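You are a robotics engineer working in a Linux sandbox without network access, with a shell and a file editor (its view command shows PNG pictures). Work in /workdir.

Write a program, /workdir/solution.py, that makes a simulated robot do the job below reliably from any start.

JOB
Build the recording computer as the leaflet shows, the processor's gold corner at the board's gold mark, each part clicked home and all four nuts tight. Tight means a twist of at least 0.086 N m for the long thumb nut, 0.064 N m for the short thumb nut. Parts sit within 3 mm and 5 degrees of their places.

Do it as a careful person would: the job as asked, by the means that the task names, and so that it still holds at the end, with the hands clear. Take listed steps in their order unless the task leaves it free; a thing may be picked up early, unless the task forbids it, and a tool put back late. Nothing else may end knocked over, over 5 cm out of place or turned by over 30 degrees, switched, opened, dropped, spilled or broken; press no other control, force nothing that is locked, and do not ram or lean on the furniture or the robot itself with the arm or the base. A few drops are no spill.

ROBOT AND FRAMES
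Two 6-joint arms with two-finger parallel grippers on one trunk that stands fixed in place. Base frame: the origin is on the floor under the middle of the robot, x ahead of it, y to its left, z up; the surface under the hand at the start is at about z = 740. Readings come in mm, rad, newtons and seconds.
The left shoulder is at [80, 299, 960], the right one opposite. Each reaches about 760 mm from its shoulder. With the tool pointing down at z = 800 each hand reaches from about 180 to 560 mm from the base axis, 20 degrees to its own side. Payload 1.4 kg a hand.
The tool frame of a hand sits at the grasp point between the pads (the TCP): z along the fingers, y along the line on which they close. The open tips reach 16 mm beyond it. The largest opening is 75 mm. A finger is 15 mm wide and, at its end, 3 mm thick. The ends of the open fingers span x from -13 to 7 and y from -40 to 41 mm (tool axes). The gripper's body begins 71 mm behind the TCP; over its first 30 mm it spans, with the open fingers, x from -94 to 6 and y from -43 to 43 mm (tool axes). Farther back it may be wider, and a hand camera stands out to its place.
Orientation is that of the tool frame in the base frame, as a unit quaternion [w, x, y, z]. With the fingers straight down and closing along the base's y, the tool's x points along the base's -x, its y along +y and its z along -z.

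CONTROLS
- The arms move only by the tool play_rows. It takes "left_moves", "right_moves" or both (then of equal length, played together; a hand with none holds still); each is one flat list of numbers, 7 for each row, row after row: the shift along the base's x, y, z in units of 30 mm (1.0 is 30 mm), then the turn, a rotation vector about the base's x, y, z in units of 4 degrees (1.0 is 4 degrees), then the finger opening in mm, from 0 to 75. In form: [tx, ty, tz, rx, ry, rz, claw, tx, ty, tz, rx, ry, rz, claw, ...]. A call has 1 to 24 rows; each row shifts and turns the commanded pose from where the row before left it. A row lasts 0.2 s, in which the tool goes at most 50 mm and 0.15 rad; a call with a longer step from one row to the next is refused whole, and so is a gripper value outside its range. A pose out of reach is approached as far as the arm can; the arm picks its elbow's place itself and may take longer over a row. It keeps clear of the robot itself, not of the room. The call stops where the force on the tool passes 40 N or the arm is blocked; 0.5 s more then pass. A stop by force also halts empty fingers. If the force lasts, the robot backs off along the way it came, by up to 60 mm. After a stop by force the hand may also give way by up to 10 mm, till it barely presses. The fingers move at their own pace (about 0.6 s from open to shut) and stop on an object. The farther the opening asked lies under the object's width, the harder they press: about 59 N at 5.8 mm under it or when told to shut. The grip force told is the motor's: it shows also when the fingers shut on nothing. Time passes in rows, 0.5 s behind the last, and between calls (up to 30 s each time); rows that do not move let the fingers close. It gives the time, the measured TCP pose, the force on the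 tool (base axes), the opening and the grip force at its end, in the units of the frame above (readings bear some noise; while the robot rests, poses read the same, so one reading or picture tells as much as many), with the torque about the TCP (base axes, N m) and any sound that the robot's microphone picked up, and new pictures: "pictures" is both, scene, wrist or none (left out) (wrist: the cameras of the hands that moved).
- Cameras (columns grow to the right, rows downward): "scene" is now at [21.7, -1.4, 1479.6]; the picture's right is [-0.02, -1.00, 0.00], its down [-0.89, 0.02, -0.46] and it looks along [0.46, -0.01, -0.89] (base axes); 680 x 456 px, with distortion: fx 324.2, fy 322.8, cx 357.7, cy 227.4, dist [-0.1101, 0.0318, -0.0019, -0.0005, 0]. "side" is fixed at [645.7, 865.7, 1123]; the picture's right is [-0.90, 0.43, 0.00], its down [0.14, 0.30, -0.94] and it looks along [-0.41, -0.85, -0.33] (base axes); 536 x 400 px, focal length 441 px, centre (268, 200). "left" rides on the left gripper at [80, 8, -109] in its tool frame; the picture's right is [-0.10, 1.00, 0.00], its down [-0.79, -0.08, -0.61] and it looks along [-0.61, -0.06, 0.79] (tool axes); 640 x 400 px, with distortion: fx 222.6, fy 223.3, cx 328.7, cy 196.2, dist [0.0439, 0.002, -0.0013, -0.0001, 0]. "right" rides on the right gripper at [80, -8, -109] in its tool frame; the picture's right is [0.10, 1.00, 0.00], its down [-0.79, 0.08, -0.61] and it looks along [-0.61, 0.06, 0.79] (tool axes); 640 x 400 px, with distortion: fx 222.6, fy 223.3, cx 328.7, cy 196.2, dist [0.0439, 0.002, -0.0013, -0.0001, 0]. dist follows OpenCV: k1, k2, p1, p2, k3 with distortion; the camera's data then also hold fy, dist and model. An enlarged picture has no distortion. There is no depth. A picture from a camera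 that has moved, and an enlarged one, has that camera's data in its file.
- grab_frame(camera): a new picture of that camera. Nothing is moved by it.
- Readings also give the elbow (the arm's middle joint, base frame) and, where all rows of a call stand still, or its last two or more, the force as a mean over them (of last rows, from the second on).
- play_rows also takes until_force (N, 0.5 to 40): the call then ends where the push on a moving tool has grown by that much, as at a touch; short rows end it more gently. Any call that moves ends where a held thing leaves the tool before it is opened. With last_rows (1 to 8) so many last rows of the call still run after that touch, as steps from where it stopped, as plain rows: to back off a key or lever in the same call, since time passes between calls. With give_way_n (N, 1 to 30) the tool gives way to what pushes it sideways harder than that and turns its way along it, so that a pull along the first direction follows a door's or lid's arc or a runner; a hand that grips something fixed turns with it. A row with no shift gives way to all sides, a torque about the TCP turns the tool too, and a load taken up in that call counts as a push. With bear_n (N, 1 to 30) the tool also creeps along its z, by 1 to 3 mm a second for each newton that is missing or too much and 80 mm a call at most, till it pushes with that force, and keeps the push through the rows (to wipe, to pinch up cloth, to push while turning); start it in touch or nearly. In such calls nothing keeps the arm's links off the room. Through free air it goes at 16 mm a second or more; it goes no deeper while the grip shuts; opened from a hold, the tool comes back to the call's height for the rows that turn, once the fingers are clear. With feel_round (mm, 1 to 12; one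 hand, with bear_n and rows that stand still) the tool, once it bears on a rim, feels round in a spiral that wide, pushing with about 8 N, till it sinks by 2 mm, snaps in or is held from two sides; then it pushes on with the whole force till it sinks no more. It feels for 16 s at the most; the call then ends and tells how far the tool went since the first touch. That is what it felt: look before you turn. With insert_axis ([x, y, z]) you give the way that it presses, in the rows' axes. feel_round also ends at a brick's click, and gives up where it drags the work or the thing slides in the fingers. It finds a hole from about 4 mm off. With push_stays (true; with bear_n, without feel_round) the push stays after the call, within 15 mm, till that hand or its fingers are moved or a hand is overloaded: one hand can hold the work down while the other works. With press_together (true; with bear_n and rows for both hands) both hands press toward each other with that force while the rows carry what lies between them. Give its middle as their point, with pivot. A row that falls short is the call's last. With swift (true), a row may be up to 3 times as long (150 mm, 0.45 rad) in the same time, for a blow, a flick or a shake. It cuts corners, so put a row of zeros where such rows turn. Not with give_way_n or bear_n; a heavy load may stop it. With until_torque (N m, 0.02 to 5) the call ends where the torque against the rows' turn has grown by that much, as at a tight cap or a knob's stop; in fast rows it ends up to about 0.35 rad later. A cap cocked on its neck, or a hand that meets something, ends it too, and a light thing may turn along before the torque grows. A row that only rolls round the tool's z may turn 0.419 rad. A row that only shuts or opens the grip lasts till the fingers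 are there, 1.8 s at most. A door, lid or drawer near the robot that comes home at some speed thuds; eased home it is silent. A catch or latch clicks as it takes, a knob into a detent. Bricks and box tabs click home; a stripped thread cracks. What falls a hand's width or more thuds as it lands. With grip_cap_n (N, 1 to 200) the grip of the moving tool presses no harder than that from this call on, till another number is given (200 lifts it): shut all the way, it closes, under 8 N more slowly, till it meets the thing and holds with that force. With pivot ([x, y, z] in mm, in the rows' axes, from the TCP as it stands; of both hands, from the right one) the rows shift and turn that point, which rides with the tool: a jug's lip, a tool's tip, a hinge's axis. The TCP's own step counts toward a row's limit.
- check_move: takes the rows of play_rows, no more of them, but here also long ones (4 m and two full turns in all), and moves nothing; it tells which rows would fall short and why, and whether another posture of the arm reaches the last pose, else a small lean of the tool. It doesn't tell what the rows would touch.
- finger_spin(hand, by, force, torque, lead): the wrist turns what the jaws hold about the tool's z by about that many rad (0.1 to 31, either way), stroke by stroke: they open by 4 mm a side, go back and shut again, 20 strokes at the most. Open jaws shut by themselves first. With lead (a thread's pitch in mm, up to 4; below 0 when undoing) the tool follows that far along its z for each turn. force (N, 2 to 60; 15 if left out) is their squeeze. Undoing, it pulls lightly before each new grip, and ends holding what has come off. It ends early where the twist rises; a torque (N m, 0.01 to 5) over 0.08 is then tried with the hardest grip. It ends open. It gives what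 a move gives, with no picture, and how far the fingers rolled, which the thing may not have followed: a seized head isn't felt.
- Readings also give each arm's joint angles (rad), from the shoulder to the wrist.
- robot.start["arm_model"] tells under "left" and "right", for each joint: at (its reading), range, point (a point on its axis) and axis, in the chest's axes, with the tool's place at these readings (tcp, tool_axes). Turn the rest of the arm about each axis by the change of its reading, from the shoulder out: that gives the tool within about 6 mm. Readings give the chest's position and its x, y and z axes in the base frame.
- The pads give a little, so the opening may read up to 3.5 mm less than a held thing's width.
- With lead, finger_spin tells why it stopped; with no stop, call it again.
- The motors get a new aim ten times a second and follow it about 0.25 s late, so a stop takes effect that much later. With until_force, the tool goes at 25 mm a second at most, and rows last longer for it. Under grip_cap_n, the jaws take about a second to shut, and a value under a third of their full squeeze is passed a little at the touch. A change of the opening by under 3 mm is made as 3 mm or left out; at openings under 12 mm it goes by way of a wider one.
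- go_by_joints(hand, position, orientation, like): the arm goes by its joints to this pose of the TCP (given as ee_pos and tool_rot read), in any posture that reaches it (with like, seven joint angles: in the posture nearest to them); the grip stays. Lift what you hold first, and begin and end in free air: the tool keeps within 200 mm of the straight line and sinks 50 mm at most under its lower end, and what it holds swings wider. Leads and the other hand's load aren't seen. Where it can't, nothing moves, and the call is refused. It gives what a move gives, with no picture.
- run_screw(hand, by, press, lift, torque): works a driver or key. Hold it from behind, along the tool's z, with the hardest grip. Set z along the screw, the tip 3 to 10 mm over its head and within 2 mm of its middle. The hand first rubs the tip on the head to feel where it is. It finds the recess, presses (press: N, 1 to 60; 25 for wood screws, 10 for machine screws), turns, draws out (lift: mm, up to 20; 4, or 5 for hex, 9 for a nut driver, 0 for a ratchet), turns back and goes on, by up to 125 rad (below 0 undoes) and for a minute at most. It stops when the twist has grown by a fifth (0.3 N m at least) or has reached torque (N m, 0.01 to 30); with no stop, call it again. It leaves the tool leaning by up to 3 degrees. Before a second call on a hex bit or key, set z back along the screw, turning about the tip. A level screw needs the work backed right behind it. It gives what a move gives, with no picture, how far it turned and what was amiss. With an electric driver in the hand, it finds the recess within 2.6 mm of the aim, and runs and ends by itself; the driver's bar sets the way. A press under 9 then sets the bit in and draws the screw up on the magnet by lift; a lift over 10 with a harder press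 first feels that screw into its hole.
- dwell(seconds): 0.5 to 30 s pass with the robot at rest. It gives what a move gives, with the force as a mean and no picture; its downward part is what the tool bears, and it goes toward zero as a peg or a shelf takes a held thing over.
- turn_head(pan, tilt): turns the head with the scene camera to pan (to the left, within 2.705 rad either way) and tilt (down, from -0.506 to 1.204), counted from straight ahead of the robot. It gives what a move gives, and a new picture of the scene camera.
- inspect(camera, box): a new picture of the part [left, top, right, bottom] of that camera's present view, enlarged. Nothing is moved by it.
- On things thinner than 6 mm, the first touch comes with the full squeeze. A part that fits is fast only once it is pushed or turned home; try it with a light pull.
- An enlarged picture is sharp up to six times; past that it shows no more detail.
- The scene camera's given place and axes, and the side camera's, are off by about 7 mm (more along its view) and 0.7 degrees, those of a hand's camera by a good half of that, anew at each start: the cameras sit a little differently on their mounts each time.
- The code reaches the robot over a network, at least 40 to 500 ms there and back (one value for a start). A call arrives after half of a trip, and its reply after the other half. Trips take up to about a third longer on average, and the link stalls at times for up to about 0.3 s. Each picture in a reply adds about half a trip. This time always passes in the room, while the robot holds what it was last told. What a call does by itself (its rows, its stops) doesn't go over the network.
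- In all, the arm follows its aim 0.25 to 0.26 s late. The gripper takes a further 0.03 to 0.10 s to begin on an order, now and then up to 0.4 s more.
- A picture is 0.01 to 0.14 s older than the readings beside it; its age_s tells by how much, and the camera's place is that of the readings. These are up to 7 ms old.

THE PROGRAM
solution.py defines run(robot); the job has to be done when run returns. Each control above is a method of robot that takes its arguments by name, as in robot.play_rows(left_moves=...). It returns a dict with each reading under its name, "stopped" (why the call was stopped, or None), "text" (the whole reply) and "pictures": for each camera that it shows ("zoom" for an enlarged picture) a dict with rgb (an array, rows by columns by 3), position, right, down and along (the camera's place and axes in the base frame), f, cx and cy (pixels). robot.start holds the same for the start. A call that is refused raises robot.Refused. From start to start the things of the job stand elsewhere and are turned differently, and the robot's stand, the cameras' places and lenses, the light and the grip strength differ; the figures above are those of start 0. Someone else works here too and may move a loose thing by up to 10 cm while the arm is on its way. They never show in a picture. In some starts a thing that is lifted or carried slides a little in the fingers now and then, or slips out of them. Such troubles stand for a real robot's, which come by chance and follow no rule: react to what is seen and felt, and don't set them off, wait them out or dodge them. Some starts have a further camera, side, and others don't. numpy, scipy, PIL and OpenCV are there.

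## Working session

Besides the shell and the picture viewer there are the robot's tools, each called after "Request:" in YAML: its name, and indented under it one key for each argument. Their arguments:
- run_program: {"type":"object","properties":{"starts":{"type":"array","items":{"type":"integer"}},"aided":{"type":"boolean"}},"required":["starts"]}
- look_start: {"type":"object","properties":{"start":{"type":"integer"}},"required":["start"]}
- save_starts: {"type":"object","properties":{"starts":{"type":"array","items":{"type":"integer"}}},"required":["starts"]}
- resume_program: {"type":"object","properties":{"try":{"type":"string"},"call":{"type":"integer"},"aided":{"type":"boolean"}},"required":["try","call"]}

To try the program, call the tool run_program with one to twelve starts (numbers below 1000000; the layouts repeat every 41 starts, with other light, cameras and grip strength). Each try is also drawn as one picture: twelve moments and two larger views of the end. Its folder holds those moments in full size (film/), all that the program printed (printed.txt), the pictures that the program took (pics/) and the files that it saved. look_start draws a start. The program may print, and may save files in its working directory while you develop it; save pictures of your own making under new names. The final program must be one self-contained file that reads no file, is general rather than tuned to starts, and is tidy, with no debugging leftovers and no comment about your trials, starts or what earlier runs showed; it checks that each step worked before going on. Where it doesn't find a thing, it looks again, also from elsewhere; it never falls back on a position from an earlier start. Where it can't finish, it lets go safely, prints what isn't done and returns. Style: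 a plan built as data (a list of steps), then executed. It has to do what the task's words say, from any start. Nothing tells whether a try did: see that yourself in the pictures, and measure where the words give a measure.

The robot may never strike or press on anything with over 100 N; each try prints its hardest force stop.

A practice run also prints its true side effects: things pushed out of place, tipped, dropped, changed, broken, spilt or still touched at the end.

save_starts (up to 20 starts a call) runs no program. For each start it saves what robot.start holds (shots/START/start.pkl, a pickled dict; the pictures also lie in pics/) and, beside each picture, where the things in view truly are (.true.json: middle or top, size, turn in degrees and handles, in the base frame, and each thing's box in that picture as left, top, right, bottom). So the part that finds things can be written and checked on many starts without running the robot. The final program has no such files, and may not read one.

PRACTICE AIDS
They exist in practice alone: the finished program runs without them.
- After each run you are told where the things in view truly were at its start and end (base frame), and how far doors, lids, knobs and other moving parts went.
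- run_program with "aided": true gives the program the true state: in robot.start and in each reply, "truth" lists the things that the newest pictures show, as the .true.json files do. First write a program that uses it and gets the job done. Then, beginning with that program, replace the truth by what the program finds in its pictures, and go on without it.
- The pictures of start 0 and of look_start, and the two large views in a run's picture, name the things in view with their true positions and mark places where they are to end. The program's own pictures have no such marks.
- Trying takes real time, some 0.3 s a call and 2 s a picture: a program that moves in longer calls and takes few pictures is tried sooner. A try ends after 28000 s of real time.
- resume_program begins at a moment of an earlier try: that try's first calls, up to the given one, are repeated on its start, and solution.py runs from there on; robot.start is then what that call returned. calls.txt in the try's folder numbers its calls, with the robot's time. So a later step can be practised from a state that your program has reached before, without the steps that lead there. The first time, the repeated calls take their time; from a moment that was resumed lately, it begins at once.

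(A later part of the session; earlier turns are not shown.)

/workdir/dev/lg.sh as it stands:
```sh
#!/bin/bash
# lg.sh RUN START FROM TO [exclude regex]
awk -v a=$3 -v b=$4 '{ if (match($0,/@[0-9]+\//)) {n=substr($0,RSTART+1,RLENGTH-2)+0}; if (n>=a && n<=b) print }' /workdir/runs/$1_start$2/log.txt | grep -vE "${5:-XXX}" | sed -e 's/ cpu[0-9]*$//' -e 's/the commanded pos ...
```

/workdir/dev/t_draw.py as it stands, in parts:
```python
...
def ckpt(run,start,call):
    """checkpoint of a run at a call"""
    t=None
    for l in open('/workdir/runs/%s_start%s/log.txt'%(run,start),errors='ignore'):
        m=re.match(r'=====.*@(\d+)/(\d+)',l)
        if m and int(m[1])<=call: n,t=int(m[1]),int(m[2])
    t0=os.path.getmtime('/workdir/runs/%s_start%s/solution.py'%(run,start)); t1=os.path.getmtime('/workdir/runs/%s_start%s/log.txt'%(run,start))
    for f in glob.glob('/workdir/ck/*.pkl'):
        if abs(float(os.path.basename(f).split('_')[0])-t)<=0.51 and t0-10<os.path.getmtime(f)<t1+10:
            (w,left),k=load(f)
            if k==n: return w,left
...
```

```bash
cd /workdir; sed -n 95,356p src/e_arm.py
```

```text
    def true_pose(self, state=None, q=None):
        """The true pose of the tool when these joint angles are read."""
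        state, q = self.state if state is None else state, self.q if q is None else q
        middle = tool_pose(self.side, q + self.slip(q, state))
        return nudged(np.eye(4), state[:6]) @ middle @ nudged(np.eye(4), state[18:24])

    def bare_joints(self, T):
        return joints_for(self.side, inv(nudged(np.eye(4), self.state[:6])) @ T @ inv(nudged(np.eye(4), self.state[18:24])))

    def joints(self, T, torques=0):
        """The joint angles that are read when the tool truly is at T."""
        q = self.bare_joints(T)
        return q - self.slip(q, self.state, torques)

    def room(self, T):
        """The room that the joints have left when the tool truly is at these poses."""
        bare = self.bare_joints(T)
        read = bare - self.state[6:12] - self.state[12:18] * (0, 8, 5.5, 0, 0, 0)
        wrist = T[..., :3, 3] - T[..., :3, :3] @ WRIST_TO_TOOL
        room = np.array(np.min([room_of(read), room_of(bare), (wrist[..., 0] - 100) / 400], axis=0))
        bent = (room > 0) & (bare[..., 2] > 2.1)
        room[bent] = np.minimum(room[bent], fold(self.side, bare[bent], T[bent]) / 200)
        return room[()]

    def moved(self, q):
        change, self.q = q - self.q, q
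        self.heading = np.clip(self.heading + change / PLAY, -1, 1)
        keep = np.r_[np.ones(24), np.full(6, np.exp(-norm(change) / 0.8 - min(5 * norm(change), 0.02)))]
        self.state *= keep
        self.cover = self.cover * np.outer(keep, keep) + np.diag((1 - keep ** 2) * self.SPREAD ** 2)

    def slopes(self, state, mount):
        here = self.true_pose(state) @ mount
        steps = np.diag(1e-3 * self.SPREAD)
        return np.array([step_to(here, self.true_pose(state + step) @ mount) for step in steps]).T / steps.diagonal()

    def doubt(self, mount):
        """How many mm a point of the hand may be from where it is taken to be."""
        J = self.slopes(self.state, mount)[3:]
        return float(np.sqrt(np.trace(J @ self.cover @ J.T)))

    def observe(self, mount, seen, cover):
        """Takes in where a point of the hand was seen; False if that is too unlikely."""
        state = self.state
        for _ in range(2):
            J = self.slopes(state, mount)
            miss = step_to(self.true_pose(state) @ mount, seen) + J @ (state - self.state)
            total = J @ self.cover @ J.T + cover
            gain = np.linalg.solve(total, J @ self.cover).T
            state = self.state + gain @ miss
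        if miss @ np.linalg.solve(total, miss) > 150:
            return False
        self.state, self.cover = state, self.cover - gain @ total @ gain.T
        return True


# ---------------------------------------------------------------- an arm

def between(A, B, mm, angle):
    """Poses on the straight way from A to B, in steps no longer than given."""
    step = step_to(A, B)
    count = max(1, math.ceil(norm(step[3:]) / mm), math.ceil(norm(step[:3]) / angle))
    return [nudged(A, step * k / count) for k in range(1, count + 1)]


class Arm:
    """One arm, moved and read in true poses."""

    def __init__(self, rig, hand):
        self.rig = rig
        self.hand = hand
        self.side = HANDS[hand]
        self.command = self.reading
        self.trail = np.zeros(6)
        self.opening = 75.0
        self.lens = rig.lenses[hand]
        self.mount = inv(self.reading) @ self.lens.pose
        self.calibration = Calibration(self.side, joints_for(self.side, self.reading))
        self.held = None
        self.hold = None            # the held thing's pose in the tool's frame
        self.grasped = None         # the hold as it was taken, by how many degrees that may be off, and the opening then

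    def read(self, name):
        return np.array(self.rig.readings[f"{self.hand}_{name}"], float)

    @property
    def reading(self):
        return at(turn(Rotation.from_quat(np.roll(self.read("tool_rot"), -1)).as_rotvec()), self.read("ee_pos"))

    @property
    def width(self):
        return float(self.read("grip_width"))

    @property
    def pose(self):
        return self.calibration.true_pose()

    @property
    def doubt(self):
        return self.calibration.doubt(self.mount @ shift(z=250))

    def bodies(self, T, opening=None):
        """The hand, the wrist and the forearm with the tool at a pose."""
        opening = max(self.opening, self.width) if opening is None else opening
        q = self.calibration.bare_joints(T)
        _, elbow, wrist, _ = joint_places(self.side, q)
        link = T @ shift(*-WRIST_TO_TOOL) @ turn(Z * -self.side * q[5]) @ turn(X * self.side * (PI / 2 - q[4]))
        return hand_bodies(T, opening) + [(WRIST_SHAPE, link), (FOREARM_SHAPE, at(swing(Z, elbow - wrist), wrist))]

    def screens(self):
        """All of the arm as it stands."""
        shoulder, elbow, _, _ = joint_places(self.side, self.calibration.q)
        return self.bodies(self.pose, self.width) + [(UPPER_ARM_SHAPE, at(swing(Z, elbow - shoulder), shoulder))]

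    def trunk_gap(self, T):
        """The gap between the hand and the trunk as the robot itself reckons it, from its readings."""
        return clearance(hand_bodies(tool_pose(self.side, self.calibration.joints(T)), 75), [(TRUNK, np.eye(4))], 30)

    def update(self):
        self.calibration.moved(joints_for(self.side, self.reading))
        if self.held:
            self.held.pose = self.pose @ self.hold

    def play(self, commands, opening=None, **options):
        """Plays one row for each commanded pose. Gives the last reply."""
        self.opening = self.opening if opening is None else float(np.clip(opening, 0, 75))
        commands = [T for A, B in zip([self.command] + commands, commands) for T in between(A, B, 48, 0.147)]
        for first in range(0, len(commands), 24):
            path = [self.command] + commands[first:first + 24]
            steps = [step_to(A, B) for A, B in zip(path, path[1:])]
            rows = [float(v) for step in steps for v in (*step[3:] / 30, *step[:3] / rad(4), self.opening)]
            reply = self.rig.call("play_rows", **{self.hand + "_moves": rows}, **options)
            self.command = path[-1]
            if "lies on the row" in reply["text"]:
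                path = [T for A, B in zip(path, path[1:]) for T in between(A, B, 0.3, 0.005)]
                self.command = min(path, key=lambda T: sum(apart(T, self.reading)))
            elif reply["stopped"]:
                self.command = self.reading
            PLAYED(self, len(steps), reply)  # dev
            if reply["stopped"]:
                break
        return reply

    def command_for(self, T, force=0):
        """The command under which the tool truly is at a pose while the plug of the held part pushes with a force."""
        torques = 0
        if np.any(force):
            q, plug = self.calibration.bare_joints(T), apply(self.hold, self.held.kind.plug)
            places = np.array([apply(tool_pose(self.side, q + step), plug) for step in 1e-3 * np.eye(7, 6)])
            torques = (places[:6] - places[6]) @ force
        return nudged(tool_pose(self.side, self.calibration.joints(T, torques) + GIVE * torques), self.trail)

    def follow(self, poses, opening=None, **options):
        """Goes through true poses, a row for each."""
        return self.play([self.command_for(T) for T in poses], opening, **options)

    def go(self, T, pace=12.0, opening=None, **options):
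        """Goes straight to a pose at so many mm a row."""
        return self.follow(between(self.pose, T, pace, pace / 250), opening, **options)

    def settle(self, T, mm):
        """Corrects the command until the tool rests within about so many mm of a pose."""
        for count in range(9):
            miss = step_to(self.pose, T)
            if max(norm(miss[3:] * (1, 1, 0.6)), 70 * norm(miss[:3])) < mm + 0.05 * count:
                break
            self.trail = np.clip(self.trail + np.clip(0.6 * miss, -TRAIL / 5, TRAIL / 5), -TRAIL, TRAIL)
            if self.follow([T])["stopped"] or norm(self.read("force")) > 22:
                self.trail = np.zeros(6)
                break

    def grip(self, opening, force=200):
        return self.play([self.command], opening, grip_cap_n=force)

    def has_hold(self):
        """Whether the held thing is still between the pads."""
        return abs(self.width - self.grasped[2]) < max(1.5, 0.1 * self.grasped[2]) and self.width > 0.2 * self.grasped[2]

    def picture(self, box, tool=None):
        """An enlarged picture by the hand's camera, with the tool at its own pose unless one is given."""
        shot, tool = self.rig.inspect(self.hand, box), self.pose if tool is None else tool
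        return Picture(shot["rgb"], shot["f"], (shot["cx"], shot["cy"]), tool @ self.mount, finger_bodies(tool, self.width))

    def close_up(self, points, tool=None):
        tool = self.pose if tool is None else tool
        return self.picture(self.lens.box(apply(inv(tool @ self.mount), points), 4), tool)

    def find_mount(self):
        """Finds the camera's place on the hand from the outline of the fingers."""
        views = []
        for opening in (40, 75):
            self.grip(opening)
            picture = self.picture(self.lens.box(apply(inv(self.mount), [(0, -52, 0), (0, 52, 0)]), 0))
            picture.pose, picture.screens = self.mount, []
            views.append((finger_outline(self.width), picture))
        tries = []
        for x, y in itertools.product((-8, -4, 0, 4, 8), (-6, -2, 2, 6)):
            T, total = shift(x, y), 0.0
            for reaches, (shape, picture) in zip(((3, 1.5), (1.5,), (1.5,)), views + views[:1]):
                T, share, _ = fit(shape, T, [picture], [], spread(0.4, 5), reaches, np.eye(4))
                total += share
            tries.append((total, T))
        total, T = max(tries, key=lambda entry: entry[0])
        prior, guess = spread(0.25, 5), np.eye(4)
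        for shape, picture in views:
            T, share, prior = fit(shape, T, [picture], [], prior, (0.8, 0.5), guess)
            guess = T
        self.mount = inv(T) @ self.mount
        return share


class Lens:
    """Where points fall in the plain view of a camera."""

    def __init__(self, shot):
        self.pose = camera_pose(shot)
        self.size = np.array(shot["rgb"].shape[1::-1])
        self.matrix = np.array([[shot["f"], 0, shot["cx"]], [0, shot.get("fy", shot["f"]), shot["cy"]], [0, 0, 1]])
        self.dist = np.array(shot.get("dist", np.zeros(5)), float)

    def pixels(self, points):
        """Pixels of points that are given in the camera's own frame."""
        points = np.array(points, float)
        points[:, 2] = np.maximum(points[:, 2], norm(points[:, :2], axis=1) / 1.8 + 1)
        return cv2.projectPoints(points, np.zeros(3), np.zeros(3), self.matrix, self.dist)[0][:, 0]

    def box(self, points, margin):
        """The smallest box, shaped like the whole view, that shows these points."""
        pixels = np.clip(self.pixels(points), 0, self.size)
        half = self.size * np.clip(((np.ptp(pixels, axis=0) + 2 * margin) / self.size).max(), 1 / 6, 1) / 2
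        middle = np.clip((pixels.min(0) + pixels.max(0)) / 2, half, self.size - half)
        return [int(round(v)) for v in np.r_[middle - half, middle + half]]


class Rig:
    """The robot's controls, its newest readings and its two arms."""

    def __init__(self, robot):
        self.robot = robot
        self.readings = {key: value for key, value in robot.start.items() if key != "pictures"}
        self.lenses = {name: Lens(shot) for name, shot in robot.start["pictures"].items()}
        self.arms = [Arm(self, hand) for hand in HANDS]
        self.sounds = ""

    def ask(self, control, **arguments):
        try:
            reply = getattr(self.robot, control)(**arguments)
        except self.robot.Refused as refusal:
            raise Trouble(f"{control} was refused: {refusal}") from refusal
        self.sounds += "".join(line for line in reply["text"].splitlines() if line.startswith("heard"))
        return reply

    def call(self, control, **arguments):
        reply = self.ask(control, **arguments)
        self.readings.update({key: value for key, value in reply.items() if key != "pictures"})
        for arm in self.arms:
            arm.update()
        return reply

    def inspect(self, camera, box):
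        return self.ask("inspect", camera=camera, box=box)["pictures"]["zoom"]
```

```bash
cd /workdir; grep -H " grip " runs/03[0459]_start*/log.txt | awk '$0 ~ / (42.4|51.8|60.1|47.5|1.6|5[0-9]\.[0-9]+|6[01]\.[0-9]+) F/' | cut -c1-170 | sed 's/runs\///; s/\/log.txt//' | head -60
```

```text
035_start10: grip left 59.7 61.4 F [1.1 1.7 0.7] [-0.0 0.1 0.1|0.7 0.1 -0.3] @682/1334 cpu117
035_start10: grip left 0.9 1.6 F [ 1.   1.4 -0.5] [0.2 0.3 0.0|0.3 -0.6 -1.0] @790/1541 cpu132
035_start12: grip left 51.0 52.2 F [-0.5 -1.3 -0.7] [-0.0 -0.1 -0.2|0.8 -0.4 0.0] @1103/1839 cpu439
035_start14: grip left 59.5 61.4 F [1.6 0.5 2.1] [0.1 -0.2 -0.2|1.0 0.1 0.2] @780/1304 cpu190
035_start14: grip right 59.5 61.4 F [-0.1 -0.8 -0.2] [-0.2 0.3 0.0|-0.9 -0.3 -0.4] @809/1353 cpu193
035_start14: grip left 50.9 42.4 F [0.1 0.2 0. ] [0.1 0.1 -0.3|-0.5 0.6 -0.1] @876/1459 cpu211
035_start14: grip left 42.4 42.4 F [-0.9  0.4  2.3] [0.1 0.0 -0.5|0.8 0.3 0.7] @924/1509 cpu231
035_start14: grip right 51.5 52.2 F [ 1.  -0.4  1.4] [0.4 0.0 -0.1|0.3 -0.7 -0.9] @938/1535 cpu232
035_start14: grip left 0.9 1.6 F [-3.   1.5 -0.1] [-0.1 0.1 0.2|0.7 -0.1 -0.8] @954/1563 cpu234
035_start19: grip left 42.4 42.4 F [3.4 0.7 1.9] [0.4 -0.3 0.2|0.1 0.8 1.1] @884/1649 cpu145
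035_start19: grip right 0.9 1.6 F [ 0.1  1.  -0.2] [0.1 0.1 0.1|0.1 0.6 -0.4] @900/1682 cpu147
035_start9: grip left 45.9 42.4 F [ 0.6 -1.3  0.3] [0.3 -0.1 0.3|-0.1 1.5 -0.4] @845/1266 cpu159
035_start9: grip left 50.9 42.4 F [-0.8 -0.1 -0.4] [-0.1 -0.0 -0.1|0.8 -0.1 -1.0] @888/1302 cpu171
035_start9: grip left 46.0 42.4 F [-0.4 -0.1 -0.2] [0.2 -0.1 -0.4|0.8 -0.8 0.6] @934/1340 cpu182
035_start9: grip left 42.4 42.4 F [1.3 1.  2.4] [0.5 -0.5 0.2|0.3 1.0 0.7] @978/1376 cpu192
035_start9: grip right 1.1 1.6 F [ 0.4  0.5 -0.4] [-0.3 0.0 0.1|-0.3 0.4 0.2] @996/1413 cpu194
039_start21: grip left 42.1 42.4 F [1.2 0.1 2.8] [0.1 -0.1 -0.2|0.5 0.1 -0.2] @788/1333 cpu315
039_start21: grip right 1.1 1.6 F [-0.3  1.5 -0.1] [-0.3 -0.3 -0.2|0.9 -0.6 -1.5] @802/1356 cpu317
039_start22: grip left 59.7 61.4 F [2.5 1.4 0.7] [0.1 0.1 0.0|0.8 -0.2 -0.1] @979/1588 cpu237
039_start22: grip left 50.7 42.4 F [-1.1 -0.6 -0.6] [0.1 0.0 -0.2|1.1 -0.2 -0.1] @1042/1700 cpu253
039_start22: grip left 50.7 42.4 F [ 0.6  0.5 -0.3] [0.2 -0.2 0.4|-0.4 0.6 -0.7] @1083/1755 cpu291
039_start22: grip left 51.0 52.2 F [-1.5 -1.3  0. ] [0.2 -0.3 -0.1|0.9 0.2 -0.5] @1123/1793 cpu305
039_start22: grip right 0.9 1.6 F [-0.5  0.1  0.3] [0.1 -0.0 0.1|0.2 -0.1 -0.2] @1137/1816 cpu307
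039_start23: grip left 42.4 42.4 F [-3.3  1.6  2.6] [-0.0 0.3 0.2|-0.2 -0.4 1.6] @793/1604 cpu1240
039_start23: grip right 0.4 1.6 F [ 0.  -0.4 -0.5] [-0.3 -0.2 0.2|-0.8 -0.4 0.1] @812/1643 cpu1243
039_start23: grip left 50.9 42.4 F [1.2 0.5 0.8] [0.3 0.1 -0.4|0.2 0.5 0.7] @877/1782 cpu1277
039_start23: grip left 42.1 42.4 F [-0.2  0.9 -0.9] [-0.0 -0.0 -0.4|-0.4 -0.6 -0.1] @921/1861 cpu1326
039_start24: grip left 0.8 1.6 F [-0.9 -0.3  0.2] [0.1 0.0 0.1|0.1 -0.2 -0.7] @710/1116 cpu300
039_start25: grip left 58.8 61.4 F [1.6 1.4 1.4] [0.1 0.2 -0.1|-0.2 -0.4 -0.3] @673/1189 cpu262
039_start26: grip left 59.8 61.4 F [-2.9 -0.7  0.7] [0.1 0.3 -0.1|-0.2 -0.4 -0.5] @746/1240 cpu211
039_start27: grip left 59.4 61.4 F [4.  1.4 1. ] [-0.3 -0.1 -0.1|0.5 -1.9 -0.8] @679/1136 cpu260
039_start27: grip left 0.8 1.6 F [-0.3  0.3 -0.5] [-0.0 -0.0 0.1|0.0 0.4 -0.4] @749/1281 cpu342
039_start28: grip left 0.9 1.6 F [2.  0.8 0.6] [-0.1 -0.1 -0.0|-0.1 -0.4 -0.3] @894/1549 cpu535
039_start29: grip left 0.9 1.6 F [0.4 0.6 0.2] [0.0 0.1 0.0|-0.2 -0.2 -1.1] @773/1237 cpu212
039_start3: grip left 0.9 1.6 F [ 0.4  0.7 -2.5] [-3.0 13.2 0.1|4.0 -0.4 14.9] @929/1472 cpu244
```

```bash
cd /workdir; W=170 dev/lg.sh 039 22 1027 1125 | head -70; cat dev/t_r.py
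```

```text
===== click in the sound card @1027/1670
route 4.5 ['l25', 'la49', 'ra45', 'r15'] @1027/1670
 travel right 37 [ 215. -560. 1000.] tilt 9 @1028/1670
 travel left 24 [294.7 484.4 794.6] tilt 25 @1030/1685
 look left 2.3 7 69 True [0.0 -0.0 0.0|-0.5 -0.7 0.1]
 sight sound card [((0.53), (0.56))] 0 [-1.5 -1.3 -0.8|-0.4 -3.4 2.8]
 look left 1.0 5 60 True [0.1 0.0 -0.1|0.1 -0.5 0.1]
 sight sound card [((0.48), (0.6))] 0 [-0.1 -1.0 0.1|-1.3 -2.2 3.6]
 approach 19 56.4 [0.4 1.6 1.6] [-0.1 -0.3 0.1|-0.5 -0.1 1.0]
 grip left 50.7 42.4 F [-1.1 -0.6 -0.6] [0.1 0.0 -0.2|1.1 -0.2 -0.1] @1042/1700
TROUBLE Astray the sound card was not caught @1044/1702
 travel left 26 [ 215. 560. 1000.] tilt 9 @1044/1702
 brink 0.66 228.0
 stray sound card [(0.56), (0.28), (0.35), (0.31), (0.55), (0.18)] ((0.57), array([295.2, 491.7, 754.7]), array([-0.1, 1. , -0. ]), (-0.9763814911746067))
survey [('sound card', (0.57)), ('card rack', (0.59))] missing [] @1072/1709
route 4.9 ['l10', 'la45', 'ra45', 'r15'] @1072/1709
 travel left 18 [294.8 480.3 803.1] tilt 10 @1073/1709
 look left 2.1 6 116 True [0.1 -0.1 -0.0|0.0 -0.5 0.5]
 sight sound card [((0.59), (0.61))] -0.9763814911746067 [-0.7 0.9 0.5|-1.9 -0.9 1.0]
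 look left 0.9 5 126 True [0.0 0.0 0.1|-0.1 -0.1 0.1]
 sight sound card [((0.6), (0.61))] -0.9763814911746067 [1.0 -0.2 0.1|0.2 0.5 0.0]
 approach 17 56.4 [-0.8 0.1 1.7] [-0.5 -0.5 -0.2|1.1 0.1 0.1]
 grip left 50.7 42.4 F [ 0.6 0.5 -0.3] [0.2 -0.2 0.4|-0.4 0.6 -0.7] @1083/1755
TROUBLE Astray the sound card was not caught @1085/1758
 travel left 21 [ 215. 560. 1000.] tilt 9 @1085/1758
 brink 0.66 228.0
survey [('sound card', (0.57)), ('card rack', (0.33))] missing [] @1112/1762
route 4.9 ['l40', 'la55', 'ra45', 'r15'] @1112/1762
 travel left 29 [292.8 474. 801.7] tilt 40 @1113/1762
 look left 2.1 6 64 True [-0.1 -0.1 0.1|-0.3 -0.6 0.1]
 sight sound card [((0.61), (0.63))] -0.9763814911746067 [-1.0 -0.2 -0.7|1.6 -0.7 0.7]
 look left 0.9 5 45 True [0.1 0.0 -0.0|0.0 0.0 -0.0]
 sight sound card [((0.61), (0.62))] -0.9763814911746067 [0.1 -0.2 -0.1|0.3 0.3 -0.4]
 approach 23 66.2 [-0.4 -1. 0.9] [0.1 0.2 0.1|0.4 0.0 -0.6]
 grip left 51.0 52.2 F [-1.5 -1.3 0. ] [0.2 -0.3 -0.1|0.9 0.2 -0.5] @1123/1793
 hold 0.68 0.74 [-0.0 -0.0 0.1|0.1 -0.0 -0.7] [0.0 0.6 0.1|2.8 -0.3 -3.6]
 travel left 25 [356.6 -12.5 981.7] tilt 55 @1125/1795
"""t_r.py RUN START CALL [DX] [kind:N] : route for the step at a checkpoint; env AT=x,y,z,rest puts the first loose part of the kind there"""
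from ck import *
from t_plan import desc,tilt
import g_planning
def setup(run,s,c,dx=0,name=None):
    w,step=ck(run,int(s),int(c)); b=w.bench
    b.things=[t for t in b.things if t is b.frame or t.seat is not None or t.kind is BRINK or t.kind is LEAFLET or clearance([t.body],[(FRAME_BULK,b.frame.pose)],0)>-5 or t in [a.held for a in w.rig.arms]]
    if dx: b.move_frame(shift(float(dx))@b.frame.pose)
    if name: step=next(p for p in PLAN if name in p.name)
    if 'AT' in os.environ:
        x,y,r,yaw=eval(os.environ['AT']); b.things=[t for t in b.things if t.kind is not step.kind or t.seat is not None]
        b.things.append(Thing(step.kind,shift(x,y)@step.kind.resting(step.kind.rests[r],rad(yaw)),step.kind.rests[r]))
    return w,step
def why(p,where,n=10):
    b=p.bench; kind=p.kind; names={id(x.kind.shape):x.kind.name for x in b.things}; names[id(TRUNK)]='trunk'; names[id(TABLE_TOP)]='table'; rows=[]
    for hold in p.holds:
        c=p.costs(hold,where)[0]
        for k in np.flatnonzero(np.isfinite(c)):
            s=Stance(*hold,p.places[where][0],kind.likenesses[k],slant=.8*(where=='start')); B=s.arm.bodies(s.tool,opening_for(s.grasp,3))
            g=min((clearance([m],[o],12),['f','f','palm','wrist','fore'][i],names[id(o[0])]) for i,m in enumerate(B) for o in p.obstacles)
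            rows.append((-min(g[0],s.trunk_gap(42)),s.arm.hand[0],tilt(s),'yaw %.0f'%np.degrees(np.arctan2(-s.tool[0,1],s.tool[1,1])),'room %.2f'%s.arm.calibration.room(s.tool),'top %.2f'%s.arm.calibration.room(s.away(42)@s.tool),'gap %.1f %s-%s'%g,'trunk %.0f'%s.trunk_gap(42),apply(s.grasp.pose,[.7,0,12]).round(),'c%.1f t%.1f b%.1f'%(c[k],p.tightness(s),p.blindness(s))))
    for r in sorted(rows,key=lambda r:r[0])[:n]: print('  ',*r[1:])
    print(len(rows))
if __name__=='__main__':
    w,step=setup(*sys.argv[1:]); b=w.bench
    for t in [t for t in b.things if t.kind is step.kind and t.seat is None]:
      for least in (1,-2):
        t0=time.time(); p=Planner(b,t,b.frame.pose@step.seat,step.rise,least=least); cost,r=p.route()
        print(t.middle,'least',least,desc(r),'%.1f'%cost,r and [round(s.cost,1) for s in r],len(p.ends('start',p.holds)),len(p.ends('seat',p.holds)),'%.0fs'%(time.time()-t0))
        if least==1 and 'WHY' in os.environ: why(p,os.environ['WHY'],int(os.environ.get('NW',10)))
        if r: break
```

```bash
cd /workdir; grep -h " grip " runs/03[0459]_start*/log.txt | awk '$3<3' | cut -c1-40 | sort | uniq -c | sort -k4 -n | head -30; W=170 dev/lg.sh 039 21 579 680 | cut -c1-170 | head -70
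```

```text
      1  grip right 0.4 1.6 F [ 0.  -0.4 -0.5] [
      1  grip left 0.8 1.6 F [-0.3  0.3 -0.5] [-
      1  grip left 0.8 1.6 F [-0.9 -0.3  0.2] [0
      1  grip left 0.9 1.6 F [ 0.4  0.7 -2.5] [-
      1  grip left 0.9 1.6 F [ 1.   1.4 -0.5] [0
      1  grip left 0.9 1.6 F [-3.   1.5 -0.1] [-
      1  grip left 0.9 1.6 F [0.4 0.6 0.2] [0.0 
      1  grip left 0.9 1.6 F [2.  0.8 0.6] [-0.1
      1  grip right 0.9 1.6 F [ 0.1  1.  -0.2] [
      1  grip right 0.9 1.6 F [-0.5  0.1  0.3] [
      1  grip right 1.1 1.6 F [ 0.4  0.5 -0.4] [
      1  grip right 1.1 1.6 F [-0.3  1.5 -0.1] [
===== click in memory stick 3 @579/980
route 1.7 ['l2', 'l0'] @579/980
 travel left 22 [459.3 336.4 817.4] tilt 2 @579/980
 look left 2.1 6 128 True [-0.0 -0.0 0.0|-0.1 -0.4 0.6]
 sight memory stick [((0.81), (0.81))] 6.5 [0.2 0.1 0.2|-0.2 0.4 0.1]
 look left 1.0 5 99 True [-0.0 -0.1 -0.0|0.3 -0.4 -0.2]
 sight memory stick [((0.82), (0.84))] 6.5 [-0.5 -0.1 -0.2|-0.1 -0.2 0.1]
 approach 21 20.6 [0.1 0.2 1.6] [0.1 0.1 -0.0|-1.0 0.5 0.5]
 grip left 6.2 6.6 F [-1.6 0. -0.6] [-0.2 -0.0 -0.0|0.4 -0.3 -0.5] @591/1002
 hold 0.77 0.78 [-0.1 -0.0 -0.1|-0.7 0.2 0.0] [-0.1 -0.3 -0.1|-0.9 0.2 0.2]
 frame 0.72 [0.0 0.0 0.0|0.3 0.4 0.0]
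 travel left 19 [401.9 134.4 840. ] tilt 0 @594/1004
TROUBLE Astray the memory stick has left the hand @595/1007
 travel left 21 [ 215. 560. 1000.] tilt 9 @596/1008
 brink 0.00 212.0
 stray memory stick [(0.39), (0.47), (0.12), (0.51), (0.12), (0.36)] ((0.55), array([429. , 128.2, 745.4]), array([1. , 0. , 0.1]), (-1.5676873520033041))
survey [('memory stick', (0.55)), ('pin board', (0.36))] missing [] @623/1013
route 24.5 ['l7', 'la65', 'ra39', 'r30'] @623/1013
 travel left 35 [430.2 126.5 789.1] tilt 7 @624/1013
 look left 2.1 6 81 True [0.0 0.0 -0.0|-0.4 -0.3 0.6]
 sight memory stick [((0.92), (0.92))] -1.5676873520033041 [0.3 -0.3 -0.2|-0.1 -0.0 -0.0]
 look left 0.9 5 77 True [-0.1 -0.2 0.1|0.9 0.6 2.9]
 sight memory stick [((0.91), (0.92))] -1.5676873520033041 [-0.0 -0.2 0.0|-0.0 -0.0 -0.2]
 approach 12 47 stopped in row 7 (left hand): the force on the tool changed by as much as was asked; the commanded pose now lies on the row's line, as far along as the to
TROUBLE Trouble the fingers met something beside the memory stick @636/1062
route 27.9 ['l7', 'la65', 'ra39', 'r30'] @636/1062
 travel left 2 [430. 126.5 788.8] tilt 7 @637/1062
 look left 1.2 5 81 True [0.2 0.2 0.1|-0.2 1.0 -1.9]
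 sight memory stick [((0.0), 0.0)] -1.5676873520033041 [0.0 0.0 0.0|0.0 0.0 0.0]
 sight memory stick [((0.0), 0.0)] -1.5676873520033041 [0.0 0.0 0.0|0.0 0.0 0.0]
 stray memory stick [(0.36), (0.55), (0.56), (0.18), (0.2), (0.5)] ((0.56), array([404.5, 170.5, 743.3]), array([1., 0., 0.]), 0)
 seek memory stick ((0.65), '[1.9 -11.1 174.7|-24.1 3.8 -4.6]')
TROUBLE Astray the memory stick is not as it was seen @641/1077
 travel left 35 [ 215. 560. 1000.] tilt 9 @641/1077
 brink 0.00 212.0
 stray memory stick [(0.36), (0.1), (0.5), (0.46), (0.11), (0.36)] ((0.5), array([430.6, 119.8, 743.1]), array([1., 0., 0.]), 0)
survey [('memory stick', (0.5)), ('pin board', (0.44))] missing [] @669/1095
route 25.5 ['l15', 'la66', 'ra39', 'r30'] @669/1095
 travel left 34 [461.9 129.1 786.5] tilt 15 @670/1095
 look left 2.2 7 43 True [0.0 0.0 -0.1|-0.8 -1.5 0.4]
 sight memory stick [((0.0), 0.0)] 0 [0.0 0.0 0.0|0.0 0.0 0.0]
 sight memory stick [((0.0), 0.0)] 0 [0.0 0.0 0.0|0.0 0.0 0.0]
 stray memory stick [(0.53), (0.53), (0.53), (0.53), (0.23), (0.23)] ((0.54), array([442.4, 156.4, 743.9]), array([ 1. , 0. , -0.1]), (-1.7757268341887311))
 seek memory stick ((0.54), '[0.8 8.7 158.5|8.0 74.5 -1.2]')
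TROUBLE Astray the memory stick is not as it was seen @675/1137
FAILED click in memory stick 3 @675/1137
 travel left 34 [ 215. 560. 1000.] tilt 9 @675/1137
===== click in the chip cooler @678/1164
route 0.0 ['r0', 'r0'] @678/1164
 travel right 34 [ 585.7 -396.3 794.1] tilt 0 @678/1164
 look right 2.4 7 135 True [-0.0 0.2 -0.0|-0.6 0.2 -1.4]
 sight chip cooler [((0.86), (0.86))] 0.0 [0.1 0.1 0.0|0.4 -0.4 -0.3]
 look right 0.9 5 114 True [-0.0 -0.2 -0.0|0.7 0.0 1.1]
 sight chip cooler [((0.83), (0.84))] 0.0 [0.0 -0.0 0.0|-0.1 0.1 -0.1]
 approach 17 50 [-10. 2.5 -0.1] [0.1 0.3 0.2|-1.5 -0.5 0.4]
```

```bash
cd /workdir/dev; ls ../runs/039_start21 | grep -E "^o" | awk -F_ '{print}' | head -0; ls ../runs/039_start21 | grep -E "^o0*(62[3-9]|6[3-7][0-9])" ; cat pic.py; grep -i -E "memory|stick" ../runs/039_start21/truth.txt | tail -8 | cut -c1-250
```

```text
o0623_7survey.jpg
o0628_8sight.jpg
o0628_9sight.jpg
o0632_0sight.jpg
o0632_1sight.jpg
o0640_2sight.jpg
o0640_3sight.jpg
o0641_4sight.jpg
o0641_5seek.jpg
o0669_6survey.jpg
o0674_7sight.jpg
o0674_8sight.jpg
o0675_0seek.jpg
o0675_9sight.jpg
"""pic.py RUN:START:CALL ... -> v/s.png (the program's own inspect pictures nearest to those calls)"""
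import sys,glob,cv2,numpy as np
def path(run,start,call):
    d='/workdir/runs/%s_start%s'%(run,start)
    fs=sorted(glob.glob(d+'/pics/*_zoom.png'),key=lambda f:int(f.split('/')[-1].split('_')[0]))
    ins=[int(l.split()[0]) for l in open(d+'/calls.txt') if l[0].isdigit() and l.split()[-1]=='inspect']
    k=int(np.argmin([abs(c-call) for c in ins])); return fs[k]
if __name__=='__main__':
    ims=[]
    for a in sys.argv[1:]:
        r,s,c=a.split(':'); p=path(r,s,int(c)) if c.isdigit() else glob.glob('/workdir/runs/%s_start%s/%s'%(r,s,c))[0]
        im=cv2.imread(p); im=cv2.resize(im,(640,400)); cv2.putText(im,a,(4,14),0,0.5,(0,255,255),1); ims.append(im)
    ims+=[0*ims[0]]*(len(ims)%2)
    cv2.imwrite('/workdir/v/s.png',np.vstack([np.hstack(ims[i:i+2]) for i in range(0,len(ims),2)]))
1185 open computer frame [362.0, 14.0, 791.0] y-89.0 t0; processor [412.0, 33.0, 774.0] y-89.0 t0; heat sink [413.0, 31.0, 797.0] y91.0 t1; long thumb nut [413.0, -19.0, 806.0] y-151.0 t0; long thumb nut [411.0, 85.0, 808.0] y61.0 t0; cooling fan [41
1186 open computer frame [362.0, 14.0, 791.0] y-89.0 t0; processor [412.0, 33.0, 774.0] y-89.0 t0; heat sink [413.0, 31.0, 797.0] y91.0 t1; long thumb nut [413.0, -19.0, 806.0] y-151.0 t0; long thumb nut [411.0, 85.0, 808.0] y61.0 t0; cooling fan [41
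1187 open computer frame [362.0, 14.0, 791.0] y-89.0 t0; processor [412.0, 33.0, 774.0] y-89.0 t0; heat sink [413.0, 31.0, 797.0] y91.0 t1; long thumb nut [413.0, -19.0, 806.0] y-151.0 t0; long thumb nut [411.0, 85.0, 808.0] y61.0 t0; cooling fan [41
1188 open computer frame [362.0, 14.0, 791.0] y-89.0 t0; processor [412.0, 33.0, 774.0] y-89.0 t0; heat sink [413.0, 31.0, 797.0] y91.0 t1; long thumb nut [413.0, -19.0, 806.0] y-151.0 t0; long thumb nut [411.0, 85.0, 808.0] y61.0 t0; cooling fan [41
1189 open computer frame [362.0, 14.0, 791.0] y-89.0 t0; processor [412.0, 33.0, 774.0] y-89.0 t0; heat sink [413.0, 31.0, 797.0] y91.0 t1; long thumb nut [413.0, -19.0, 806.0] y-151.0 t0; long thumb nut [411.0, 85.0, 808.0] y61.0 t0; cooling fan [41
1190 open computer frame [362.0, 14.0, 791.0] y-89.0 t0; processor [412.0, 33.0, 774.0] y-89.0 t0; heat sink [413.0, 31.0, 797.0] y91.0 t1; long thumb nut [413.0, -19.0, 806.0] y-151.0 t0; long thumb nut [411.0, 85.0, 808.0] y61.0 t0; cooling fan [41
1191 open computer frame [362.0, 14.0, 791.0] y-89.0 t0; processor [412.0, 33.0, 774.0] y-89.0 t0; heat sink [413.0, 31.0, 797.0] y91.0 t1; long thumb nut [413.0, -19.0, 806.0] y-151.0 t0; long thumb nut [411.0, 85.0, 808.0] y61.0 t0; cooling fan [41
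1192 open computer frame [362.0, 14.0, 791.0] y-89.0 t0; processor [412.0, 33.0, 774.0] y-89.0 t0; heat sink [413.0, 31.0, 797.0] y91.0 t1; long thumb nut [413.0, -19.0, 806.0] y-151.0 t0; long thumb nut [411.0, 85.0, 808.0] y61.0 t0; cooling fan [41
```

```bash
cd /workdir/dev; python pic.py 039:21:o0623_7survey.jpg 039:21:o0632_1sight.jpg 039:21:o0632_0sight.jpg 039:21:o0641_5seek.jpg 039:21:o0669_6survey.jpg 039:21:o0675_0seek.jpg; for c in 600 632 640 670; do grep -E "^$c " ../runs/039_start21/truth.txt | tr ';' '\n' | grep -i -E "memory|rack|pin"; echo; done
```

```text
 memory stick [463.0, 364.0, 752.0] y96.0 t117
 memory stick [402.0, 114.0, 786.0] y-89.0 t0
 memory stick [406.0, -49.0, 786.0] y-89.0 t0
 memory stick [406.0, -71.0, 786.0] y-88.0 t0

 memory stick [463.0, 364.0, 752.0] y96.0 t117
 memory stick [402.0, 114.0, 786.0] y-89.0 t0
 memory stick [406.0, -49.0, 786.0] y-89.0 t0
 memory stick [406.0, -71.0, 786.0] y-88.0 t0

 memory stick [463.0, 364.0, 752.0] y96.0 t117
 memory stick [402.0, 114.0, 786.0] y-89.0 t0
 memory stick [406.0, -49.0, 786.0] y-89.0 t0
 memory stick [406.0, -71.0, 786.0] y-88.0 t0

 memory stick [463.0, 364.0, 752.0] y96.0 t117
 memory stick [402.0, 114.0, 786.0] y-89.0 t0
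 memory stick [406.0, -49.0, 786.0] y-89.0 t0
 memory stick [406.0, -71.0, 786.0] y-88.0 t0
```

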